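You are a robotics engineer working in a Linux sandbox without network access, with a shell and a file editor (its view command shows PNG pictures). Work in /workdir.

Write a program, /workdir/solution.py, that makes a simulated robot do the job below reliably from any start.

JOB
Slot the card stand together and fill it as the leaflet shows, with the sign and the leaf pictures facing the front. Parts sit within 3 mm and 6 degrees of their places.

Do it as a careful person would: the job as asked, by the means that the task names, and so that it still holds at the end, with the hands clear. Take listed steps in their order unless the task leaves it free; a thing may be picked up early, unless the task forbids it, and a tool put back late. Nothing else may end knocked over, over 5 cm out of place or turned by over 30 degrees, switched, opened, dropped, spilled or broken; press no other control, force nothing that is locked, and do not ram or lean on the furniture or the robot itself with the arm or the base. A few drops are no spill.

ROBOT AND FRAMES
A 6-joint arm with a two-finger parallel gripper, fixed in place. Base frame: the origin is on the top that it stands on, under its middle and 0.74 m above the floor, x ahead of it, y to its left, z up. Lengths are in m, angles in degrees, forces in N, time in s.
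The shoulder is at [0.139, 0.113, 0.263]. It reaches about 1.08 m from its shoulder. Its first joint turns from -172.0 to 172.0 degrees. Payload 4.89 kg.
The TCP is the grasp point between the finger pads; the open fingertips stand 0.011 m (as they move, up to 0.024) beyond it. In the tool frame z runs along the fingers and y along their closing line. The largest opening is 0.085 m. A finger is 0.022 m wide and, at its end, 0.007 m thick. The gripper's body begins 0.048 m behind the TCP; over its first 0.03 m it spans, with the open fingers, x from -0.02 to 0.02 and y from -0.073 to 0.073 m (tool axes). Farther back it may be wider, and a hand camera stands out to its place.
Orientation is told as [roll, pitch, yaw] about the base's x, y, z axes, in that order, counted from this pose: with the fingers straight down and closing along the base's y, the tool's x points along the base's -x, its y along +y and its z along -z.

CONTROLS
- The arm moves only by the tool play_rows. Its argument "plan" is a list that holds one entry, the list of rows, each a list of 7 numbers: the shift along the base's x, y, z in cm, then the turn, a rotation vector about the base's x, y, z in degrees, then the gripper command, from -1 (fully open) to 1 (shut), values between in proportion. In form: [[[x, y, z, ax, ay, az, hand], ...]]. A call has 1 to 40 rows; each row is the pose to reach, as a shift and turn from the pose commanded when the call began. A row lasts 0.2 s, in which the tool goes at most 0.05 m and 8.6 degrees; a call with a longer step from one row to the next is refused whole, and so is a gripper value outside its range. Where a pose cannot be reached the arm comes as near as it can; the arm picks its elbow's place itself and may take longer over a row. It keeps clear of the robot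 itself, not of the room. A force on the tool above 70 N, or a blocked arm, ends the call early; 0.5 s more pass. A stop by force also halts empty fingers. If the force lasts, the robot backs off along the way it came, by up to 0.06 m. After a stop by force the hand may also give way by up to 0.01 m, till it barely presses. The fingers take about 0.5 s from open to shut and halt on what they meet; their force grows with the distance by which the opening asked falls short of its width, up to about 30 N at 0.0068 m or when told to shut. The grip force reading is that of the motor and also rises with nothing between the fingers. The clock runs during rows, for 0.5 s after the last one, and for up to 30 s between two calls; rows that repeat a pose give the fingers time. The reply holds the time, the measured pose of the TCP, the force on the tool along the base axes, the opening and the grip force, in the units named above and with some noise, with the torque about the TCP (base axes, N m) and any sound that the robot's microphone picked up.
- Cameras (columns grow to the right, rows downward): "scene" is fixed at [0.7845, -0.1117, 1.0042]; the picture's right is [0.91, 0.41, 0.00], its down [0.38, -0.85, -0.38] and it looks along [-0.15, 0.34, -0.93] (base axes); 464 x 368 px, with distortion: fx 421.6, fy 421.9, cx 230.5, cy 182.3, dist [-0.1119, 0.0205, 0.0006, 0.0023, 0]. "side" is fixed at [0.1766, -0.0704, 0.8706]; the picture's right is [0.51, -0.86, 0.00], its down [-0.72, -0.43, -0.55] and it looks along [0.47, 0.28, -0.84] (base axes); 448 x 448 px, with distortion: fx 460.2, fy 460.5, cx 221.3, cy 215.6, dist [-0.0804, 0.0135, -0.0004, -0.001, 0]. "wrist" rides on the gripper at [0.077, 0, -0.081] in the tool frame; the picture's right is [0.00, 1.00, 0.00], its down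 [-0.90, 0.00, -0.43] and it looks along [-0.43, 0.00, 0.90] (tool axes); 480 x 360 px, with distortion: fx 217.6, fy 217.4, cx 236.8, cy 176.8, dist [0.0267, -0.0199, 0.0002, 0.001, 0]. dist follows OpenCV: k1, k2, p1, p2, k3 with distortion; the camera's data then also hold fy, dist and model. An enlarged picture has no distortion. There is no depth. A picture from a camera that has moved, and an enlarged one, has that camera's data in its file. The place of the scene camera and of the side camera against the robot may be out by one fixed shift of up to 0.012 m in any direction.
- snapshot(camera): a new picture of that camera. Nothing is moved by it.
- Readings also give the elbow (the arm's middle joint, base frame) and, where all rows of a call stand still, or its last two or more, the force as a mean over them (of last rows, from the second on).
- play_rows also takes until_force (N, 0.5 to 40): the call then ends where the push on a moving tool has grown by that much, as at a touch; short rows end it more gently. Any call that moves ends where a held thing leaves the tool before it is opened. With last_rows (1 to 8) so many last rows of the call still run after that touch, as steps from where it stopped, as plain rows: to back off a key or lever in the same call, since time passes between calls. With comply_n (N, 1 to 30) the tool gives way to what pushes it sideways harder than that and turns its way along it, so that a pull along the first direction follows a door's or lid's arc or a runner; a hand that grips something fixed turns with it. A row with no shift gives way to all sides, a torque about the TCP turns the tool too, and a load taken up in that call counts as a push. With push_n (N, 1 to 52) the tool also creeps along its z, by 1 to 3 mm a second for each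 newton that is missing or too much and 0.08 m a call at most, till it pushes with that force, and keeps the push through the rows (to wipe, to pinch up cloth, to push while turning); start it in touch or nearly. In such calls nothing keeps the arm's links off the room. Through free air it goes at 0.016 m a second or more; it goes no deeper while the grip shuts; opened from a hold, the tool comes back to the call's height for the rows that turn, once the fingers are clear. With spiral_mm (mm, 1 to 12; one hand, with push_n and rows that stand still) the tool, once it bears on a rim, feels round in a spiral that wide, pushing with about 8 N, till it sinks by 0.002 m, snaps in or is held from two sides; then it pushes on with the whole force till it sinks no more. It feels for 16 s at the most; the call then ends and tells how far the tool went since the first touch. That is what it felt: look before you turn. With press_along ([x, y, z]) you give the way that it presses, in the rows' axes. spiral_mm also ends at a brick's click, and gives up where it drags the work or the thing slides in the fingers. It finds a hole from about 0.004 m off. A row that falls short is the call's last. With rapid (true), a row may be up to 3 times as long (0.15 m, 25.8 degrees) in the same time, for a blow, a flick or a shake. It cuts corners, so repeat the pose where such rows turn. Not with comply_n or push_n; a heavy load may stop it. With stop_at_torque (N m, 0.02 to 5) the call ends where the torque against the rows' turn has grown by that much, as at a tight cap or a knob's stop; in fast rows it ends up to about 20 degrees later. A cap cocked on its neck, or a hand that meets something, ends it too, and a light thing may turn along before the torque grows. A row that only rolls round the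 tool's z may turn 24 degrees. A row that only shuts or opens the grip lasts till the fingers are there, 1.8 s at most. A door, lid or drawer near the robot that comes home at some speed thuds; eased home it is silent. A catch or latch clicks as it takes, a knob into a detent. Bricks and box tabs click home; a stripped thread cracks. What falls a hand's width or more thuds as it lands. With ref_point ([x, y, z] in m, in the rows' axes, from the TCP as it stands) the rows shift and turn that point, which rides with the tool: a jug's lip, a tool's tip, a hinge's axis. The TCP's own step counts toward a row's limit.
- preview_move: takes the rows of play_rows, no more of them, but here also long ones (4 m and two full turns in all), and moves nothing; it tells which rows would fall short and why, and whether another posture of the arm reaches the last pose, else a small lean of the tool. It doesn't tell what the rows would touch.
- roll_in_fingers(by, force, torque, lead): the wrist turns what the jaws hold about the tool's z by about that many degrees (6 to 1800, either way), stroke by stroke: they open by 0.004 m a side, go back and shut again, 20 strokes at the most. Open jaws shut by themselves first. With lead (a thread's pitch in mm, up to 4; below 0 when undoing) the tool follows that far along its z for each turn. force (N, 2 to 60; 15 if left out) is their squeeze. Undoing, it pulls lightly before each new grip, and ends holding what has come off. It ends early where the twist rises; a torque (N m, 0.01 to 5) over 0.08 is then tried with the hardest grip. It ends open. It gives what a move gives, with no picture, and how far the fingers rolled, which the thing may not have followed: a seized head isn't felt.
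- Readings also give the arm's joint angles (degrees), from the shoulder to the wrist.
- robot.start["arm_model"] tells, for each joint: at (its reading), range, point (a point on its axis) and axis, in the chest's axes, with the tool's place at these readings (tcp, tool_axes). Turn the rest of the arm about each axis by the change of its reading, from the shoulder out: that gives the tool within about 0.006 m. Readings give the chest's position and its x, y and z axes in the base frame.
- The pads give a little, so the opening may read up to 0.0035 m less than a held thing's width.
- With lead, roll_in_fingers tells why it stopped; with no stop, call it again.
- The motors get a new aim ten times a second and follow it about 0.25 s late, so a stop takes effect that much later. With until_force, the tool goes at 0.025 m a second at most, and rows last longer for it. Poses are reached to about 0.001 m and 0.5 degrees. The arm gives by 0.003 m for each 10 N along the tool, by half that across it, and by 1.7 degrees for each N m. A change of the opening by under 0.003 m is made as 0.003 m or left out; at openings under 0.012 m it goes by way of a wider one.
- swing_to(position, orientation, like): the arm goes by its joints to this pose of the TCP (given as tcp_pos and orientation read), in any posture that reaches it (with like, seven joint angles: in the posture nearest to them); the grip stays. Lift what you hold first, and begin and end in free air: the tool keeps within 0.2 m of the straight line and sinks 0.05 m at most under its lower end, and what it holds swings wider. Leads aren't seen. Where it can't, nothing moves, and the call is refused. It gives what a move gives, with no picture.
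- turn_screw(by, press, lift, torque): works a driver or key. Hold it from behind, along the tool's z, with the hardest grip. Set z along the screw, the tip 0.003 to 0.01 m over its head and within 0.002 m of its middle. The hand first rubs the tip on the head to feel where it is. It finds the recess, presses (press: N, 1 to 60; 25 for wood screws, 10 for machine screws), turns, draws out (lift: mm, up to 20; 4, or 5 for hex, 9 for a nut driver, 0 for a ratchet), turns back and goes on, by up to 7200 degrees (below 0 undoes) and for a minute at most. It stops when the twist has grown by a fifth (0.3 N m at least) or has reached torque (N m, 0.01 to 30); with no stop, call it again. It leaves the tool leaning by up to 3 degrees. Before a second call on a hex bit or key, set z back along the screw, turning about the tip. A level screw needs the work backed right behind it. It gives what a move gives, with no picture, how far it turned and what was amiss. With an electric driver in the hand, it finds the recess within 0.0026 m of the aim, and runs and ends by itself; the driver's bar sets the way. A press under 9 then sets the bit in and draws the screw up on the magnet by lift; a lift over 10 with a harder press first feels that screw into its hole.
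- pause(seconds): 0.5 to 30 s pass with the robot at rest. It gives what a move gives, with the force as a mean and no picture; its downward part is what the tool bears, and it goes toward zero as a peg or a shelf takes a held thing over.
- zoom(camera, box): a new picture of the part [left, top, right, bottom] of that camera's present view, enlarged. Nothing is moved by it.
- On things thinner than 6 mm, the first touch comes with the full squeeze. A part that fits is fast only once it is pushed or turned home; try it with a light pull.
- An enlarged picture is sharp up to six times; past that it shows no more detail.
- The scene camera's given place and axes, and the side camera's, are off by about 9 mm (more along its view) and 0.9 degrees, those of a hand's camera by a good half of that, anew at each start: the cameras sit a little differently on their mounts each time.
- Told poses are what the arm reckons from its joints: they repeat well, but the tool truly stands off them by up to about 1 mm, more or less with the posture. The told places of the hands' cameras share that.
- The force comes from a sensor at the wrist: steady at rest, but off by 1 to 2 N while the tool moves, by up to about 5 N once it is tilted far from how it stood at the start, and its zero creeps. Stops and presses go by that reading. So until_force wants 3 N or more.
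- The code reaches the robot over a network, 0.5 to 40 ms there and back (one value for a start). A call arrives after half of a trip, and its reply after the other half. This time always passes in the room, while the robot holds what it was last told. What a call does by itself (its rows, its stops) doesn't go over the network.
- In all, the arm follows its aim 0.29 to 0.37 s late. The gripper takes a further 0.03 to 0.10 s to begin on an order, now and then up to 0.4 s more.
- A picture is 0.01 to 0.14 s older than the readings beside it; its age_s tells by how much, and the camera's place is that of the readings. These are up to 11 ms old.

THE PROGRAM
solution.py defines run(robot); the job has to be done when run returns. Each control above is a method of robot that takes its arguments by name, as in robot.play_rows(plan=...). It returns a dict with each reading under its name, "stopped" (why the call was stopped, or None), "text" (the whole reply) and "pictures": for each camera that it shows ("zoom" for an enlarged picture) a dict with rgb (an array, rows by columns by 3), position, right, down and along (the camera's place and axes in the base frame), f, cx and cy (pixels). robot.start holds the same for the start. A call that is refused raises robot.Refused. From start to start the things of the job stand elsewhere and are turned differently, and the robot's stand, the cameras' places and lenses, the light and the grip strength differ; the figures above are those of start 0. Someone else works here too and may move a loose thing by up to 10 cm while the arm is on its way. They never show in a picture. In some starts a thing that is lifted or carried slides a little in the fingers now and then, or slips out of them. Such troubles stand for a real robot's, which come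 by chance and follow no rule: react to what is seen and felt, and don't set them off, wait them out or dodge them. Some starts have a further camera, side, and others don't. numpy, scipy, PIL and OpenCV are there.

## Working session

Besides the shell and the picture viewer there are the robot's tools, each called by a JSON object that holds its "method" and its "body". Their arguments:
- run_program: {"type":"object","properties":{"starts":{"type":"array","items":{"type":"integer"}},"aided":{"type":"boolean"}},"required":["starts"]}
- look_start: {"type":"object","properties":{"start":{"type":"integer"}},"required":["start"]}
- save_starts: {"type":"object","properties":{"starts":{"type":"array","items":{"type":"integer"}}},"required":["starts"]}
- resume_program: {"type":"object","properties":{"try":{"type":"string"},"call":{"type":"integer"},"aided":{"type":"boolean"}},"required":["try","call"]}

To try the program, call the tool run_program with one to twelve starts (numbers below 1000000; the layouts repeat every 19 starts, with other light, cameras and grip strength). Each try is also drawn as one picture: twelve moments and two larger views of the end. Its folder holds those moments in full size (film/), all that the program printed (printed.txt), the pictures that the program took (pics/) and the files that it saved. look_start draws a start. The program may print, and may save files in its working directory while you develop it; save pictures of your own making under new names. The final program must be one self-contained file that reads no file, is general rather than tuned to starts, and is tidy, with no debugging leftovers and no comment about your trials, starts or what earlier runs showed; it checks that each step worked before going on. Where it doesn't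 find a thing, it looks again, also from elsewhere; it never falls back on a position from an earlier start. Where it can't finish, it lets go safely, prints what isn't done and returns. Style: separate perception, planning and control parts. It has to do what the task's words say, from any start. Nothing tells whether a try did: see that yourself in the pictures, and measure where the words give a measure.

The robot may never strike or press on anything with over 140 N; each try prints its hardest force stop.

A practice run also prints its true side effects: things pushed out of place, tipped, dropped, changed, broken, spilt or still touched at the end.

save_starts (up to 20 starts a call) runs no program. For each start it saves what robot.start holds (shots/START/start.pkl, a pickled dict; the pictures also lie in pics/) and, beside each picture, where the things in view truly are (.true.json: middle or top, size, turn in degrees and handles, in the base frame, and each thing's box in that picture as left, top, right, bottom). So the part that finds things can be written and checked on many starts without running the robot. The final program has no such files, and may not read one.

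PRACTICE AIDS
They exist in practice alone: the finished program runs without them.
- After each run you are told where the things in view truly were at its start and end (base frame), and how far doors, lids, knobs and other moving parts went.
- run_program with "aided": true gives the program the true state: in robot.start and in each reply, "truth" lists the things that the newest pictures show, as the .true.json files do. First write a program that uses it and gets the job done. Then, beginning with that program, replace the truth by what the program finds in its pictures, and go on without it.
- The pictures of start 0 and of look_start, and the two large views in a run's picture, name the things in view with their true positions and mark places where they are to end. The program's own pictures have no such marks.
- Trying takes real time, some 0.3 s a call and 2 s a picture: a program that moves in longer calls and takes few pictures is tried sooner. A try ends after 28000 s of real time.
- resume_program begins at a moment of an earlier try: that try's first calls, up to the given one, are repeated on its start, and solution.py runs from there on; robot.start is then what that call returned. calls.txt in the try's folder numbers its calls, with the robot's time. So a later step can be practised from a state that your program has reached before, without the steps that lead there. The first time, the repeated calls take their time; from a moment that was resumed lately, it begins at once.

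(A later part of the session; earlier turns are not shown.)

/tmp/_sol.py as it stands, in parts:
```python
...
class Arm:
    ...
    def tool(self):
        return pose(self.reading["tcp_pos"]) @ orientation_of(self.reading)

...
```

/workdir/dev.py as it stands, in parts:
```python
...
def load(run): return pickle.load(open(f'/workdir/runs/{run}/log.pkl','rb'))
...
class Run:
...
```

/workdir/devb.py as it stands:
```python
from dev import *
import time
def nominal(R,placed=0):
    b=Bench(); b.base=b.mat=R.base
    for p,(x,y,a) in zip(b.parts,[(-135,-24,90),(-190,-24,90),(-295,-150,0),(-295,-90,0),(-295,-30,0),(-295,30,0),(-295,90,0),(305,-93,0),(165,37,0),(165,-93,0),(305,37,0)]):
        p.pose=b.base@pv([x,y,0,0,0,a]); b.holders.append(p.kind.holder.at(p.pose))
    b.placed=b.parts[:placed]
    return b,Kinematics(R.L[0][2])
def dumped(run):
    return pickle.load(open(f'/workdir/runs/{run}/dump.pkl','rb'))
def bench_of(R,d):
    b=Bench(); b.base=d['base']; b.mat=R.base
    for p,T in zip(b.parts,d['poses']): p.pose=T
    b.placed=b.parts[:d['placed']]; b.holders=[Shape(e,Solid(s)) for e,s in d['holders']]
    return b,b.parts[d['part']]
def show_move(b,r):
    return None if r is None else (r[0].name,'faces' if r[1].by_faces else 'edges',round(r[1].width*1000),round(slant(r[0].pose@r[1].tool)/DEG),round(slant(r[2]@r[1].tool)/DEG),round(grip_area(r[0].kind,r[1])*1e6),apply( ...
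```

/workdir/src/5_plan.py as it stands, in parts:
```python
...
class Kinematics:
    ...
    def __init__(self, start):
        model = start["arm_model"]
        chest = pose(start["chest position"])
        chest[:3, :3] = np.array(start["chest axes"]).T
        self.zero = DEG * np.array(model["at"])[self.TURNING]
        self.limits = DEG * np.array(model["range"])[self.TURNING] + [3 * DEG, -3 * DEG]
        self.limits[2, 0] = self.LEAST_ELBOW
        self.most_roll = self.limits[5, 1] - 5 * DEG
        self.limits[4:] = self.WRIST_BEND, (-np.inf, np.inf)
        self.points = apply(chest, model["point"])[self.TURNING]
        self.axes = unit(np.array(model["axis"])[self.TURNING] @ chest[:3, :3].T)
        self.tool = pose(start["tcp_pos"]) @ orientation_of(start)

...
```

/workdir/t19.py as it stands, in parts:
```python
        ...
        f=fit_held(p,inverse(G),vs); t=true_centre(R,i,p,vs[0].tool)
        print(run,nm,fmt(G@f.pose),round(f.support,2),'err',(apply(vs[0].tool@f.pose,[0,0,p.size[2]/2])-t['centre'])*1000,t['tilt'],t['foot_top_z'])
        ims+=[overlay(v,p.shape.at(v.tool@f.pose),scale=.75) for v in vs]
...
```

```bash
cd /workdir && cat > t45.py <<'E'
from devb import *
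import sys
run=sys.argv[1]; R=Run(run); word=sys.argv[2]
for a in sys.argv[3:]:
    i,j=map(int,a.split('-')); print('---')
    for k in range(i,j+1):
        n,kw,r=R.L[k]
        if 'tcp_pos' in r: print(k,n,len(kw['plan'][0]),{x:y for x,y in kw.items() if x!='plan'},r['tcp_pos'],r['orientation'],'F',r['force'],'M',r['moment'],r['width'],(r['stopped'] or '')[:25],[l for l in r['text'].split('\n') if 'sound' in l or 'thud' in l])
        else:
            T=[x for x in r.get('truth',[]) if word in x['name']]; T=sorted(T,key=lambda x:np.linalg.norm(R.tool(k)[:3,3]-x['centre']))[:1]
            print(k,n,[(x['centre'],x['yaw'],x.get('tilt'),x['foot_top_z']) for x in T])
    for l in R.trace.split('\n'):
        if l[:1]=='[' and i<=int(l[1:l.index(']')])<=j and ('held' in l or 'let go' in l or 'picked' in l): print(l)
E
python t45.py 017_start37 side 69-78 141-151 262-271 | cut -c1-220
```

```text
---
69 play_rows 30 {} [0.8822, 0.2125, 0.1553] [-0.6, -75.0, 60.9] F [0.9, 2.4, 1.8] M [-0.45, 0.2, -0.07] 0.0364  []
70 zoom [([0.935, 0.21, 0.11], 60.0, 0, [0.044, 0.177])]
71 zoom [([0.935, 0.21, 0.11], 60.0, 0, [0.044, 0.177])]
72 play_rows 2 {} [0.8833, 0.2125, 0.1553] [0.8, -74.6, 59.6] F [0.8, 1.9, 1.8] M [-0.43, 0.2, -0.04] 0.0364  []
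73 play_rows 8 {'until_force': 4} [0.8825, 0.2125, 0.1246] [0.8, -74.6, 59.6] F [1.1, 1.6, 1.6] M [-0.41, 0.17, 0.02] 0.0364  []
74 play_rows 18 {'until_force': 4} [0.882, 0.2128, 0.12] [-0.4, -74.8, 60.7] F [1.2, 1.6, 2.9] M [-0.39, 0.15, 0.03] 0.0364 stopped in row 8: the for []
75 play_rows 3 {} [0.882, 0.2128, 0.12] [-0.4, -74.8, 60.7] F [1.1, 1.7, 1.9] M [-0.39, 0.16, 0.03] 0.0468  []
76 play_rows 4 {} [0.8682, 0.1874, 0.1579] [-0.4, -74.8, 60.7] F [1.3, 1.9, 1.3] M [-0.33, 0.15, 0.0] 0.0468  []
77 play_rows 20 {} [0.9292, 0.1876, 0.2322] [0.1, -10.0, 74.8] F [0.0, 0.3, -0.2] M [-0.07, 0.0, -0.02] 0.0464  []
78 zoom [([0.904, 0.161, 0.034], 53.0, 70, [0.008, 0.061])]
[71]   held 0.87/256/13 2 [ 0.73  0.09 -0.27  0.05 -0.14 -0.03]
[74]   let go 0.0364 c=[933.78 209.    74.96] up=[-0. -0.  1.] yaw=150 [1.2, 1.6, 2.9]
---
141 play_rows 7 {} [0.8425, 0.1557, 0.0908] [-0.2, 38.5, -123.5] F [0.4, 1.0, 0.6] M [-0.26, 0.11, -0.04] 0.0364  []
142 play_rows 27 {} [0.8876, 0.1973, 0.1598] [0.0, -29.9, -59.9] F [-0.2, 0.0, 0.3] M [0.06, 0.0, 0.04] 0.0364  []
143 zoom [([0.936, 0.208, 0.11], 120.0, 0, [0.044, 0.177])]
144 zoom [([0.936, 0.208, 0.11], 120.0, 0, [0.044, 0.177])]
145 play_rows 2 {} [0.8859, 0.1978, 0.1598] [0.0, -29.8, -59.4] F [0.0, 0.1, 0.1] M [0.03, 0.0, 0.0] 0.0364  []
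146 play_rows 8 {'until_force': 4} [0.887, 0.198, 0.1284] [0.0, -29.8, -59.8] F [-0.3, -0.2, 0.1] M [0.06, -0.02, 0.03] 0.0364  []
147 play_rows 17 {'until_force': 4} [0.8871, 0.1982, 0.1245] [0.0, -29.9, -59.8] F [0.4, -0.2, 1.4] M [0.03, 0.01, 0.01] 0.0364 stopped in row 8: the for []
148 play_rows 3 {} [0.8871, 0.1982, 0.1245] [0.0, -29.9, -59.8] F [0.2, -0.1, 0.6] M [0.07, 0.01, 0.0] 0.0468  []
149 play_rows 4 {} [0.8796, 0.211, 0.1805] [0.2, -30.0, -59.9] F [0.1, -0.1, -0.3] M [0.0, -0.02, -0.02] 0.0468  []
150 play_rows 27 {} [0.9289, 0.1885, 0.2324] [-0.2, -10.1, 75.1] F [-0.6, 0.5, -0.2] M [-0.09, -0.06, -0.03] 0.0468  []
151 zoom [([0.905, 0.24, 0.034], 126.0, 69, [0.008, 0.06])]
[141]   picked w 0.0364 [-0.15  0.61 -1.8   1.85  1.05  0.48]
[144]   held 0.87/301/14 2 [-0.56 -0.52 -0.37 -0.1  -0.09  0.26]
[147]   let go 0.0364 c=[934.67 208.66  75.15] up=[ 0. -0.  1.] yaw=-150 [0.4, -0.2, 1.4]
---
262 play_rows 29 {} [0.9677, 0.1993, 0.1367] [-0.1, -45.0, 90.3] F [0.1, 1.2, 0.5] M [-0.3, 0.01, 0.02] 0.0623  []
263 zoom [([0.934, 0.21, 0.11], -89.0, 0, [0.044, 0.176])]
264 zoom [([0.934, 0.21, 0.11], -89.0, 0, [0.044, 0.176])]
265 play_rows 2 {} [0.9677, 0.1992, 0.1367] [-0.1, -45.1, 90.3] F [0.1, 1.4, 0.7] M [-0.34, 0.02, 0.03] 0.0623  []
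266 play_rows 8 {'until_force': 4} [0.9684, 0.1988, 0.1053] [-0.2, -44.7, 89.9] F [-0.4, 0.9, 0.8] M [-0.31, -0.02, -0.02] 0.0623  []
267 play_rows 17 {'until_force': 4} [0.9685, 0.1988, 0.1018] [-0.2, -44.7, 89.9] F [-0.9, 1.3, 1.7] M [-0.33, -0.09, -0.07] 0.0623 stopped in row 7: the for []
268 play_rows 3 {} [0.9685, 0.1988, 0.1018] [-0.2, -44.7, 89.9] F [-0.7, 1.4, 1.4] M [-0.36, -0.07, -0.06] 0.0727  []
269 play_rows 4 {} [0.9688, 0.1778, 0.1532] [-0.3, -44.7, 89.9] F [0.2, 1.3, 0.6] M [-0.28, 0.06, 0.01] 0.0727  []
270 play_rows 13 {} [0.9284, 0.1877, 0.232] [-0.1, -10.1, 75.4] F [-0.5, -0.1, 0.0] M [-0.02, -0.05, 0.0] 0.0727  []
271 zoom [([0.796, 0.237, 0.094], 0.0, 0, [0.028, 0.16])]
[264]   held 0.85/252/14 2 [-0.25 -0.46 -0.13 -0.07 -0.13  0.17]
[267]   let go 0.0623 c=[934.85 208.66  75.31] up=[-0. -0.  1.] yaw=-0 [-0.9, 1.3, 1.7]
```

```bash
cd /workdir && sed -n '265,270p' runs/017_start37/calls.txt | cut -c1-150; cp solution.py /tmp/sol_dev.py; cat > solution.py <<'E'
import numpy as np
def run(robot):
    r=robot.start; w=r['width']; p=np.array(r['tcp_pos'])
    def look(tag):
        s=robot.snapshot(camera='wrist')
        T=sorted([x for x in s['truth'] if 'side' in x['name']],key=lambda x:np.linalg.norm(p-x['centre']))[:1]
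        print(tag,[(x['centre'],x.get('tilt')) for x in T])
    def op(o,n=3):
        r=robot.play_rows(plan=[[[0,0,0,0,0,0,1-2*o/0.085]]*n]); print('asked',round(o*1000,1),r['width'],r['finger_force'],r['force'])
    look('held')
    op(w+0.011); look('opened'); robot.pause(seconds=1); look('later')
E
```

```text
265 626.7 s play_rows
266 629.0 s play_rows
267 630.8 s play_rows
268 632.3 s play_rows
269 633.8 s play_rows
270 637.1 s play_rows
```

{"method": "resume_program", "body": {"try": "017_start37", "call": 267, "aided": true}}

```text
start 37: the program ran to its end; ended at 634 s after 5 calls; force stops 0; side effects: stand side1 is still touched; picture: runs/018_start37/film.png
truly, at the start (base frame, m): stand base middle [0.76, 0.23, 0.024], turned 0.0 degrees; stepped side middle [0.625, 0.208, 0.075], turned 0.0 degrees; stepped side middle [0.57, 0.208, 0.075], turned 0.0 degrees; sign rail middle [0.465, 0.082, 0.039], turned 0.0 degrees; plain rail middle [0.465, 0.142, 0.039], turned 0.0 degrees; plain rail middle [0.465, 0.202, 0.039], turned 0.0 degrees; plain rail middle [0.465, 0.262, 0.039], turned 0.0 degrees; plain rail middle [0.465, 0.322, 0.039], turned 0.0 degrees; red card box middle [1.065, 0.137, 0.048], turned 0.0 degrees; yellow card box middle [0.925, 0.267, 0.048], turned 0.0 degrees; green card box middle [0.925, 0.137, 0.048], turned 0.0 degrees; purple card box middle [1.065, 0.267, 0.048], turned 0.0 degrees; red leaf blotter middle [0.237, 0.275, 0.024], turned 0.0 degrees; green leaf blotter middle [0.237, 0.373, 0.024], turned 0.0 degrees; felt pad middle [0.237, 0.177, 0.024], turned 0.0 degrees; wing nut middle [0.108, 0.18, 0.019], turned 90.0 degrees
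truly, at the end (base frame, m): stand base middle [0.76, 0.23, 0.024], turned 0.0 degrees; stepped side middle [0.796, 0.237, 0.094], turned 0.0 degrees; stepped side middle [0.935, 0.196, 0.074], turned -90.0 degrees; sign rail middle [0.465, 0.082, 0.039], turned 0.0 degrees; plain rail middle [0.465, 0.142, 0.039], turned 0.0 degrees; plain rail middle [0.465, 0.202, 0.039], turned 0.0 degrees; plain rail middle [0.465, 0.262, 0.039], turned 0.0 degrees; plain rail middle [0.465, 0.322, 0.039], turned 0.0 degrees; red card box middle [1.065, 0.137, 0.048], turned 0.0 degrees; yellow card box middle [0.769, 0.089, 0.048], turned 30.0 degrees; green card box middle [0.65, 0.103, 0.048], turned 0.0 degrees; purple card box middle [1.065, 0.267, 0.048], turned 0.0 degrees; grey project board middle [0.76, 0.207, 0.014], turned 0.0 degrees; card stand leaflet middle [0.801, 0.519, 0.133], turned -4.0 degrees
held [([0.935, 0.209, 0.075], 0)]
asked 73.3 0.0734 0.1 [-0.8, 1.3, 1.4]
opened [([0.935, 0.196, 0.074], 11)]
later [([0.935, 0.196, 0.074], 11)]
```

```bash
cd /workdir && sed -i '$d' solution.py && cat >> solution.py <<'E'
    for o in (w-0.003,w+0.0002,w+0.0034,w+0.007,w+0.011):
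        op(o,2); look('')
E
```

```text
(no output)
```

{"method": "resume_program", "body": {"try": "017_start37", "call": 267, "aided": true}}

```text
start 37: the program ran to its end; ended at 637 s after 11 calls; force stops 0; side effects: stand side1 is still touched; picture: runs/019_start37/film.png
truly, at the start (base frame, m): stand base middle [0.76, 0.23, 0.024], turned 0.0 degrees; stepped side middle [0.625, 0.208, 0.075], turned 0.0 degrees; stepped side middle [0.57, 0.208, 0.075], turned 0.0 degrees; sign rail middle [0.465, 0.082, 0.039], turned 0.0 degrees; plain rail middle [0.465, 0.142, 0.039], turned 0.0 degrees; plain rail middle [0.465, 0.202, 0.039], turned 0.0 degrees; plain rail middle [0.465, 0.262, 0.039], turned 0.0 degrees; plain rail middle [0.465, 0.322, 0.039], turned 0.0 degrees; red card box middle [1.065, 0.137, 0.048], turned 0.0 degrees; yellow card box middle [0.925, 0.267, 0.048], turned 0.0 degrees; green card box middle [0.925, 0.137, 0.048], turned 0.0 degrees; purple card box middle [1.065, 0.267, 0.048], turned 0.0 degrees; red leaf blotter middle [0.237, 0.275, 0.024], turned 0.0 degrees; green leaf blotter middle [0.237, 0.373, 0.024], turned 0.0 degrees; felt pad middle [0.237, 0.177, 0.024], turned 0.0 degrees; wing nut middle [0.108, 0.18, 0.019], turned 90.0 degrees
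truly, at the end (base frame, m): stand base middle [0.76, 0.23, 0.024], turned 0.0 degrees; stepped side middle [0.796, 0.237, 0.094], turned 0.0 degrees; stepped side middle [0.935, 0.195, 0.074], turned -88.0 degrees; sign rail middle [0.465, 0.082, 0.039], turned 0.0 degrees; plain rail middle [0.465, 0.142, 0.039], turned 0.0 degrees; plain rail middle [0.465, 0.202, 0.039], turned 0.0 degrees; plain rail middle [0.465, 0.262, 0.039], turned 0.0 degrees; plain rail middle [0.465, 0.322, 0.039], turned 0.0 degrees; red card box middle [1.065, 0.137, 0.048], turned 0.0 degrees; yellow card box middle [0.769, 0.089, 0.048], turned 30.0 degrees; green card box middle [0.65, 0.103, 0.048], turned 0.0 degrees; purple card box middle [1.065, 0.267, 0.048], turned 0.0 degrees; grey project board middle [0.76, 0.207, 0.014], turned 0.0 degrees; card stand leaflet middle [0.801, 0.519, 0.133], turned -4.0 degrees
held [([0.935, 0.209, 0.075], 0)]
asked 59.3 0.0623 23.7 [-0.8, 1.3, 1.5]
 [([0.935, 0.209, 0.075], 0)]
asked 62.5 0.0634 0.6 [-0.4, 1.3, 1.5]
 [([0.935, 0.199, 0.075], 8)]
asked 65.7 0.0659 0.1 [-0.8, 1.5, 1.1]
 [([0.935, 0.197, 0.074], 9)]
asked 69.3 0.0698 0.0 [-0.5, 1.1, 1.1]
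 [([0.935, 0.197, 0.074], 10)]
asked 73.3 0.0742 0.1 [-0.6, 1.3, 1.3]
 [([0.935, 0.195, 0.074], 11)]
```

```bash
cd /workdir && sed -i '$d' solution.py && sed -i '$d' solution.py && cat >> solution.py <<'E'
    for o in (w-0.0036,w-0.0004,w+0.0028,w+0.011):
        op(o,2); look('')
E
```

```text
(no output)
```

{"method": "resume_program", "body": {"try": "017_start37", "call": 267, "aided": true}}

```text
start 37: the program ran to its end; ended at 636 s after 9 calls; force stops 0; side effects: stand side1 is still touched; picture: runs/020_start37/film.png
truly, at the start (base frame, m): stand base middle [0.76, 0.23, 0.024], turned 0.0 degrees; stepped side middle [0.625, 0.208, 0.075], turned 0.0 degrees; stepped side middle [0.57, 0.208, 0.075], turned 0.0 degrees; sign rail middle [0.465, 0.082, 0.039], turned 0.0 degrees; plain rail middle [0.465, 0.142, 0.039], turned 0.0 degrees; plain rail middle [0.465, 0.202, 0.039], turned 0.0 degrees; plain rail middle [0.465, 0.262, 0.039], turned 0.0 degrees; plain rail middle [0.465, 0.322, 0.039], turned 0.0 degrees; red card box middle [1.065, 0.137, 0.048], turned 0.0 degrees; yellow card box middle [0.925, 0.267, 0.048], turned 0.0 degrees; green card box middle [0.925, 0.137, 0.048], turned 0.0 degrees; purple card box middle [1.065, 0.267, 0.048], turned 0.0 degrees; red leaf blotter middle [0.237, 0.275, 0.024], turned 0.0 degrees; green leaf blotter middle [0.237, 0.373, 0.024], turned 0.0 degrees; felt pad middle [0.237, 0.177, 0.024], turned 0.0 degrees; wing nut middle [0.108, 0.18, 0.019], turned 90.0 degrees
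truly, at the end (base frame, m): stand base middle [0.76, 0.23, 0.024], turned 0.0 degrees; stepped side middle [0.796, 0.237, 0.094], turned 0.0 degrees; stepped side middle [0.935, 0.197, 0.074], turned -89.0 degrees; sign rail middle [0.465, 0.082, 0.039], turned 0.0 degrees; plain rail middle [0.465, 0.142, 0.039], turned 0.0 degrees; plain rail middle [0.465, 0.202, 0.039], turned 0.0 degrees; plain rail middle [0.465, 0.262, 0.039], turned 0.0 degrees; plain rail middle [0.465, 0.322, 0.039], turned 0.0 degrees; red card box middle [1.065, 0.137, 0.048], turned 0.0 degrees; yellow card box middle [0.769, 0.089, 0.048], turned 30.0 degrees; green card box middle [0.65, 0.103, 0.048], turned 0.0 degrees; purple card box middle [1.065, 0.267, 0.048], turned 0.0 degrees; grey project board middle [0.76, 0.207, 0.014], turned 0.0 degrees; card stand leaflet middle [0.801, 0.519, 0.133], turned -4.0 degrees
held [([0.935, 0.209, 0.075], 0)]
asked 58.7 0.0623 23.7 [-0.9, 1.3, 1.6]
 [([0.935, 0.209, 0.075], 0)]
asked 61.9 0.0626 1.6 [-0.3, 1.3, 1.9]
 [([0.935, 0.2, 0.075], 8)]
asked 65.1 0.0655 0.1 [-0.7, 1.3, 1.2]
 [([0.935, 0.198, 0.075], 9)]
asked 73.3 0.0734 0.0 [-0.7, 1.2, 1.1]
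 [([0.935, 0.197, 0.074], 10)]
```

```bash
cd /workdir && python t45.py 017_start34 rail 271-280 | cut -c1-200; sed -i "s/'side' in/'rail' in/" solution.py
```

```text
---
271 play_rows 31 {} [0.6413, 0.0931, 0.1378] [0.2, -45.1, -32.0] F [0.1, -0.8, -0.5] M [0.04, 0.0, 0.09] 0.06  []
272 zoom [([0.653, 0.086, 0.112], 153.0, 90, [0.043, 0.18])]
273 zoom [([0.653, 0.086, 0.112], 153.0, 90, [0.043, 0.18])]
274 play_rows 2 {} [0.6418, 0.092, 0.1376] [-0.8, -45.0, -31.3] F [0.2, -0.7, -0.4] M [0.04, 0.01, 0.06] 0.06  []
275 play_rows 8 {'until_force': 4} [0.6418, 0.0928, 0.1067] [-0.1, -45.2, -31.9] F [0.5, -1.0, -0.5] M [0.05, 0.04, 0.07] 0.06  []
276 play_rows 17 {'until_force': 4} [0.6417, 0.0927, 0.1033] [-0.1, -45.2, -31.9] F [0.2, -1.0, -0.1] M [0.04, -0.05, 0.1] 0.06 stopped in row 6: the for []
277 play_rows 3 {} [0.6417, 0.0927, 0.1033] [-0.1, -45.2, -31.9] F [0.1, -1.1, -0.8] M [0.04, -0.04, 0.09] 0.0701  []
278 play_rows 3 {} [0.6231, 0.1043, 0.1541] [-0.1, -45.2, -31.9] F [0.0, -1.1, -0.5] M [0.06, -0.05, 0.1] 0.0701  []
279 play_rows 26 {} [0.6451, 0.0666, 0.234] [-0.1, -9.7, 73.5] F [0.3, -0.2, -0.7] M [0.04, 0.05, 0.0] 0.0701  []
280 zoom [([0.603, 0.127, 0.026], 140.0, 100, [0.008, 0.044])]
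[273]   held 0.85/67/13 2 [ 0.01 -1.23  0.09 -0.09 -0.08  2.92]
[276]   let go 0.06 c=[650.9   87.51  77.03] up=[ 1. -0. -0.] yaw=-173 [0.2, -1.0, -0.1]
```

{"method": "resume_program", "body": {"try": "017_start34", "call": 276, "aided": true}}

```text
start 34: the program ran to its end; ended at 559 s after 9 calls; force stops 0; side effects: stand rail3 is still touched; picture: runs/021_start34/film.png
truly, at the start (base frame, m): stand base middle [0.764, 0.214, 0.024], turned -1.0 degrees; stepped side middle [0.629, 0.194, 0.075], turned -1.0 degrees; stepped side middle [0.574, 0.195, 0.075], turned -1.0 degrees; sign rail middle [0.466, 0.071, 0.039], turned -1.0 degrees; plain rail middle [0.467, 0.131, 0.039], turned -1.0 degrees; plain rail middle [0.469, 0.191, 0.039], turned -1.0 degrees; plain rail middle [0.47, 0.251, 0.039], turned -1.0 degrees; plain rail middle [0.471, 0.311, 0.039], turned -1.0 degrees; red card box middle [1.067, 0.113, 0.048], turned -1.0 degrees; yellow card box middle [0.93, 0.246, 0.048], turned -1.0 degrees; green card box middle [0.927, 0.117, 0.048], turned -1.0 degrees; purple card box middle [1.07, 0.243, 0.048], turned -1.0 degrees; green leaf blotter middle [0.237, 0.373, 0.024], turned 0.0 degrees; red leaf blotter middle [0.237, 0.275, 0.024], turned 0.0 degrees; leaf press leaflet middle [0.025, 0.564, 0.133], turned 0.0 degrees; felt pad middle [0.237, 0.177, 0.024], turned 0.0 degrees
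truly, at the end (base frame, m): stand base middle [0.765, 0.212, 0.024], turned -2.0 degrees; stepped side middle [0.801, 0.218, 0.094], turned -2.0 degrees; stepped side middle [0.729, 0.221, 0.094], turned -2.0 degrees; sign rail middle [0.764, 0.166, 0.07], turned -2.0 degrees; plain rail middle [0.764, 0.192, 0.09], turned -2.0 degrees; plain rail middle [0.765, 0.219, 0.11], turned -2.0 degrees; plain rail middle [0.643, 0.093, 0.076], turned 143.0 degrees; plain rail middle [0.471, 0.311, 0.039], turned -1.0 degrees; red card box middle [1.067, 0.113, 0.048], turned -1.0 degrees; yellow card box middle [0.93, 0.246, 0.048], turned -1.0 degrees; green card box middle [0.927, 0.117, 0.048], turned -1.0 degrees; purple card box middle [1.07, 0.243, 0.048], turned -1.0 degrees; grey project board middle [0.764, 0.19, 0.014], turned -1.0 degrees; felt pad middle [0.237, 0.177, 0.024], turned 0.0 degrees
held [([0.653, 0.086, 0.077], 90)]
asked 56.4 0.06 19.6 [0.2, -1.1, -0.4]
 [([0.653, 0.086, 0.077], 90)]
asked 59.6 0.0616 17.4 [0.3, -0.9, 0.0]
 [([0.645, 0.092, 0.076], 90)]
asked 62.8 0.0627 0.1 [0.2, -1.1, -0.4]
 [([0.645, 0.092, 0.076], 90)]
asked 71.0 0.0707 0.1 [0.3, -1.1, -0.6]
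 [([0.643, 0.093, 0.076], 90)]
```

```bash
cd /workdir && cat > t46.py <<'E'
import json,glob,numpy as np
for d in sorted(glob.glob('shots/*'),key=lambda s:int(s.split('/')[-1])):
    T={}
    for f in glob.glob(d+'/**/*.true.json',recursive=True):
        J=json.load(open(f)); J=J if isinstance(J,list) else J.get('things',J)
        for x in J: T[x['name']]=x
    if 'grey project board' in T and 'stand base' in T:
        b,m=T['stand base'],T['grey project board']; k='centre' if 'centre' in b else 'middle'
        a=np.radians(m['yaw']); R=np.array([[np.cos(a),np.sin(a)],[-np.sin(a),np.cos(a)]])
        print(d,(R@(np.array(m[k])-b[k])[:2]*1000).round(),m['size'],m['yaw'],b['yaw'],m.get('foot_top_z'))
E
python t46.py
```

```text
shots/2 [  0. -23.] [0.76, 0.33, 0.027] 0.0 0.0 [0.0, 0.027]
shots/3 [  0. -23.] [0.76, 0.33, 0.027] 0.0 0.0 [0.0, 0.027]
shots/11 [ -0. -24.] [0.76, 0.33, 0.027] -44.0 -44.0 [0.0, 0.027]
shots/14 [ -0. -24.] [0.76, 0.33, 0.027] 1.0 1.0 [0.0, 0.027]
```

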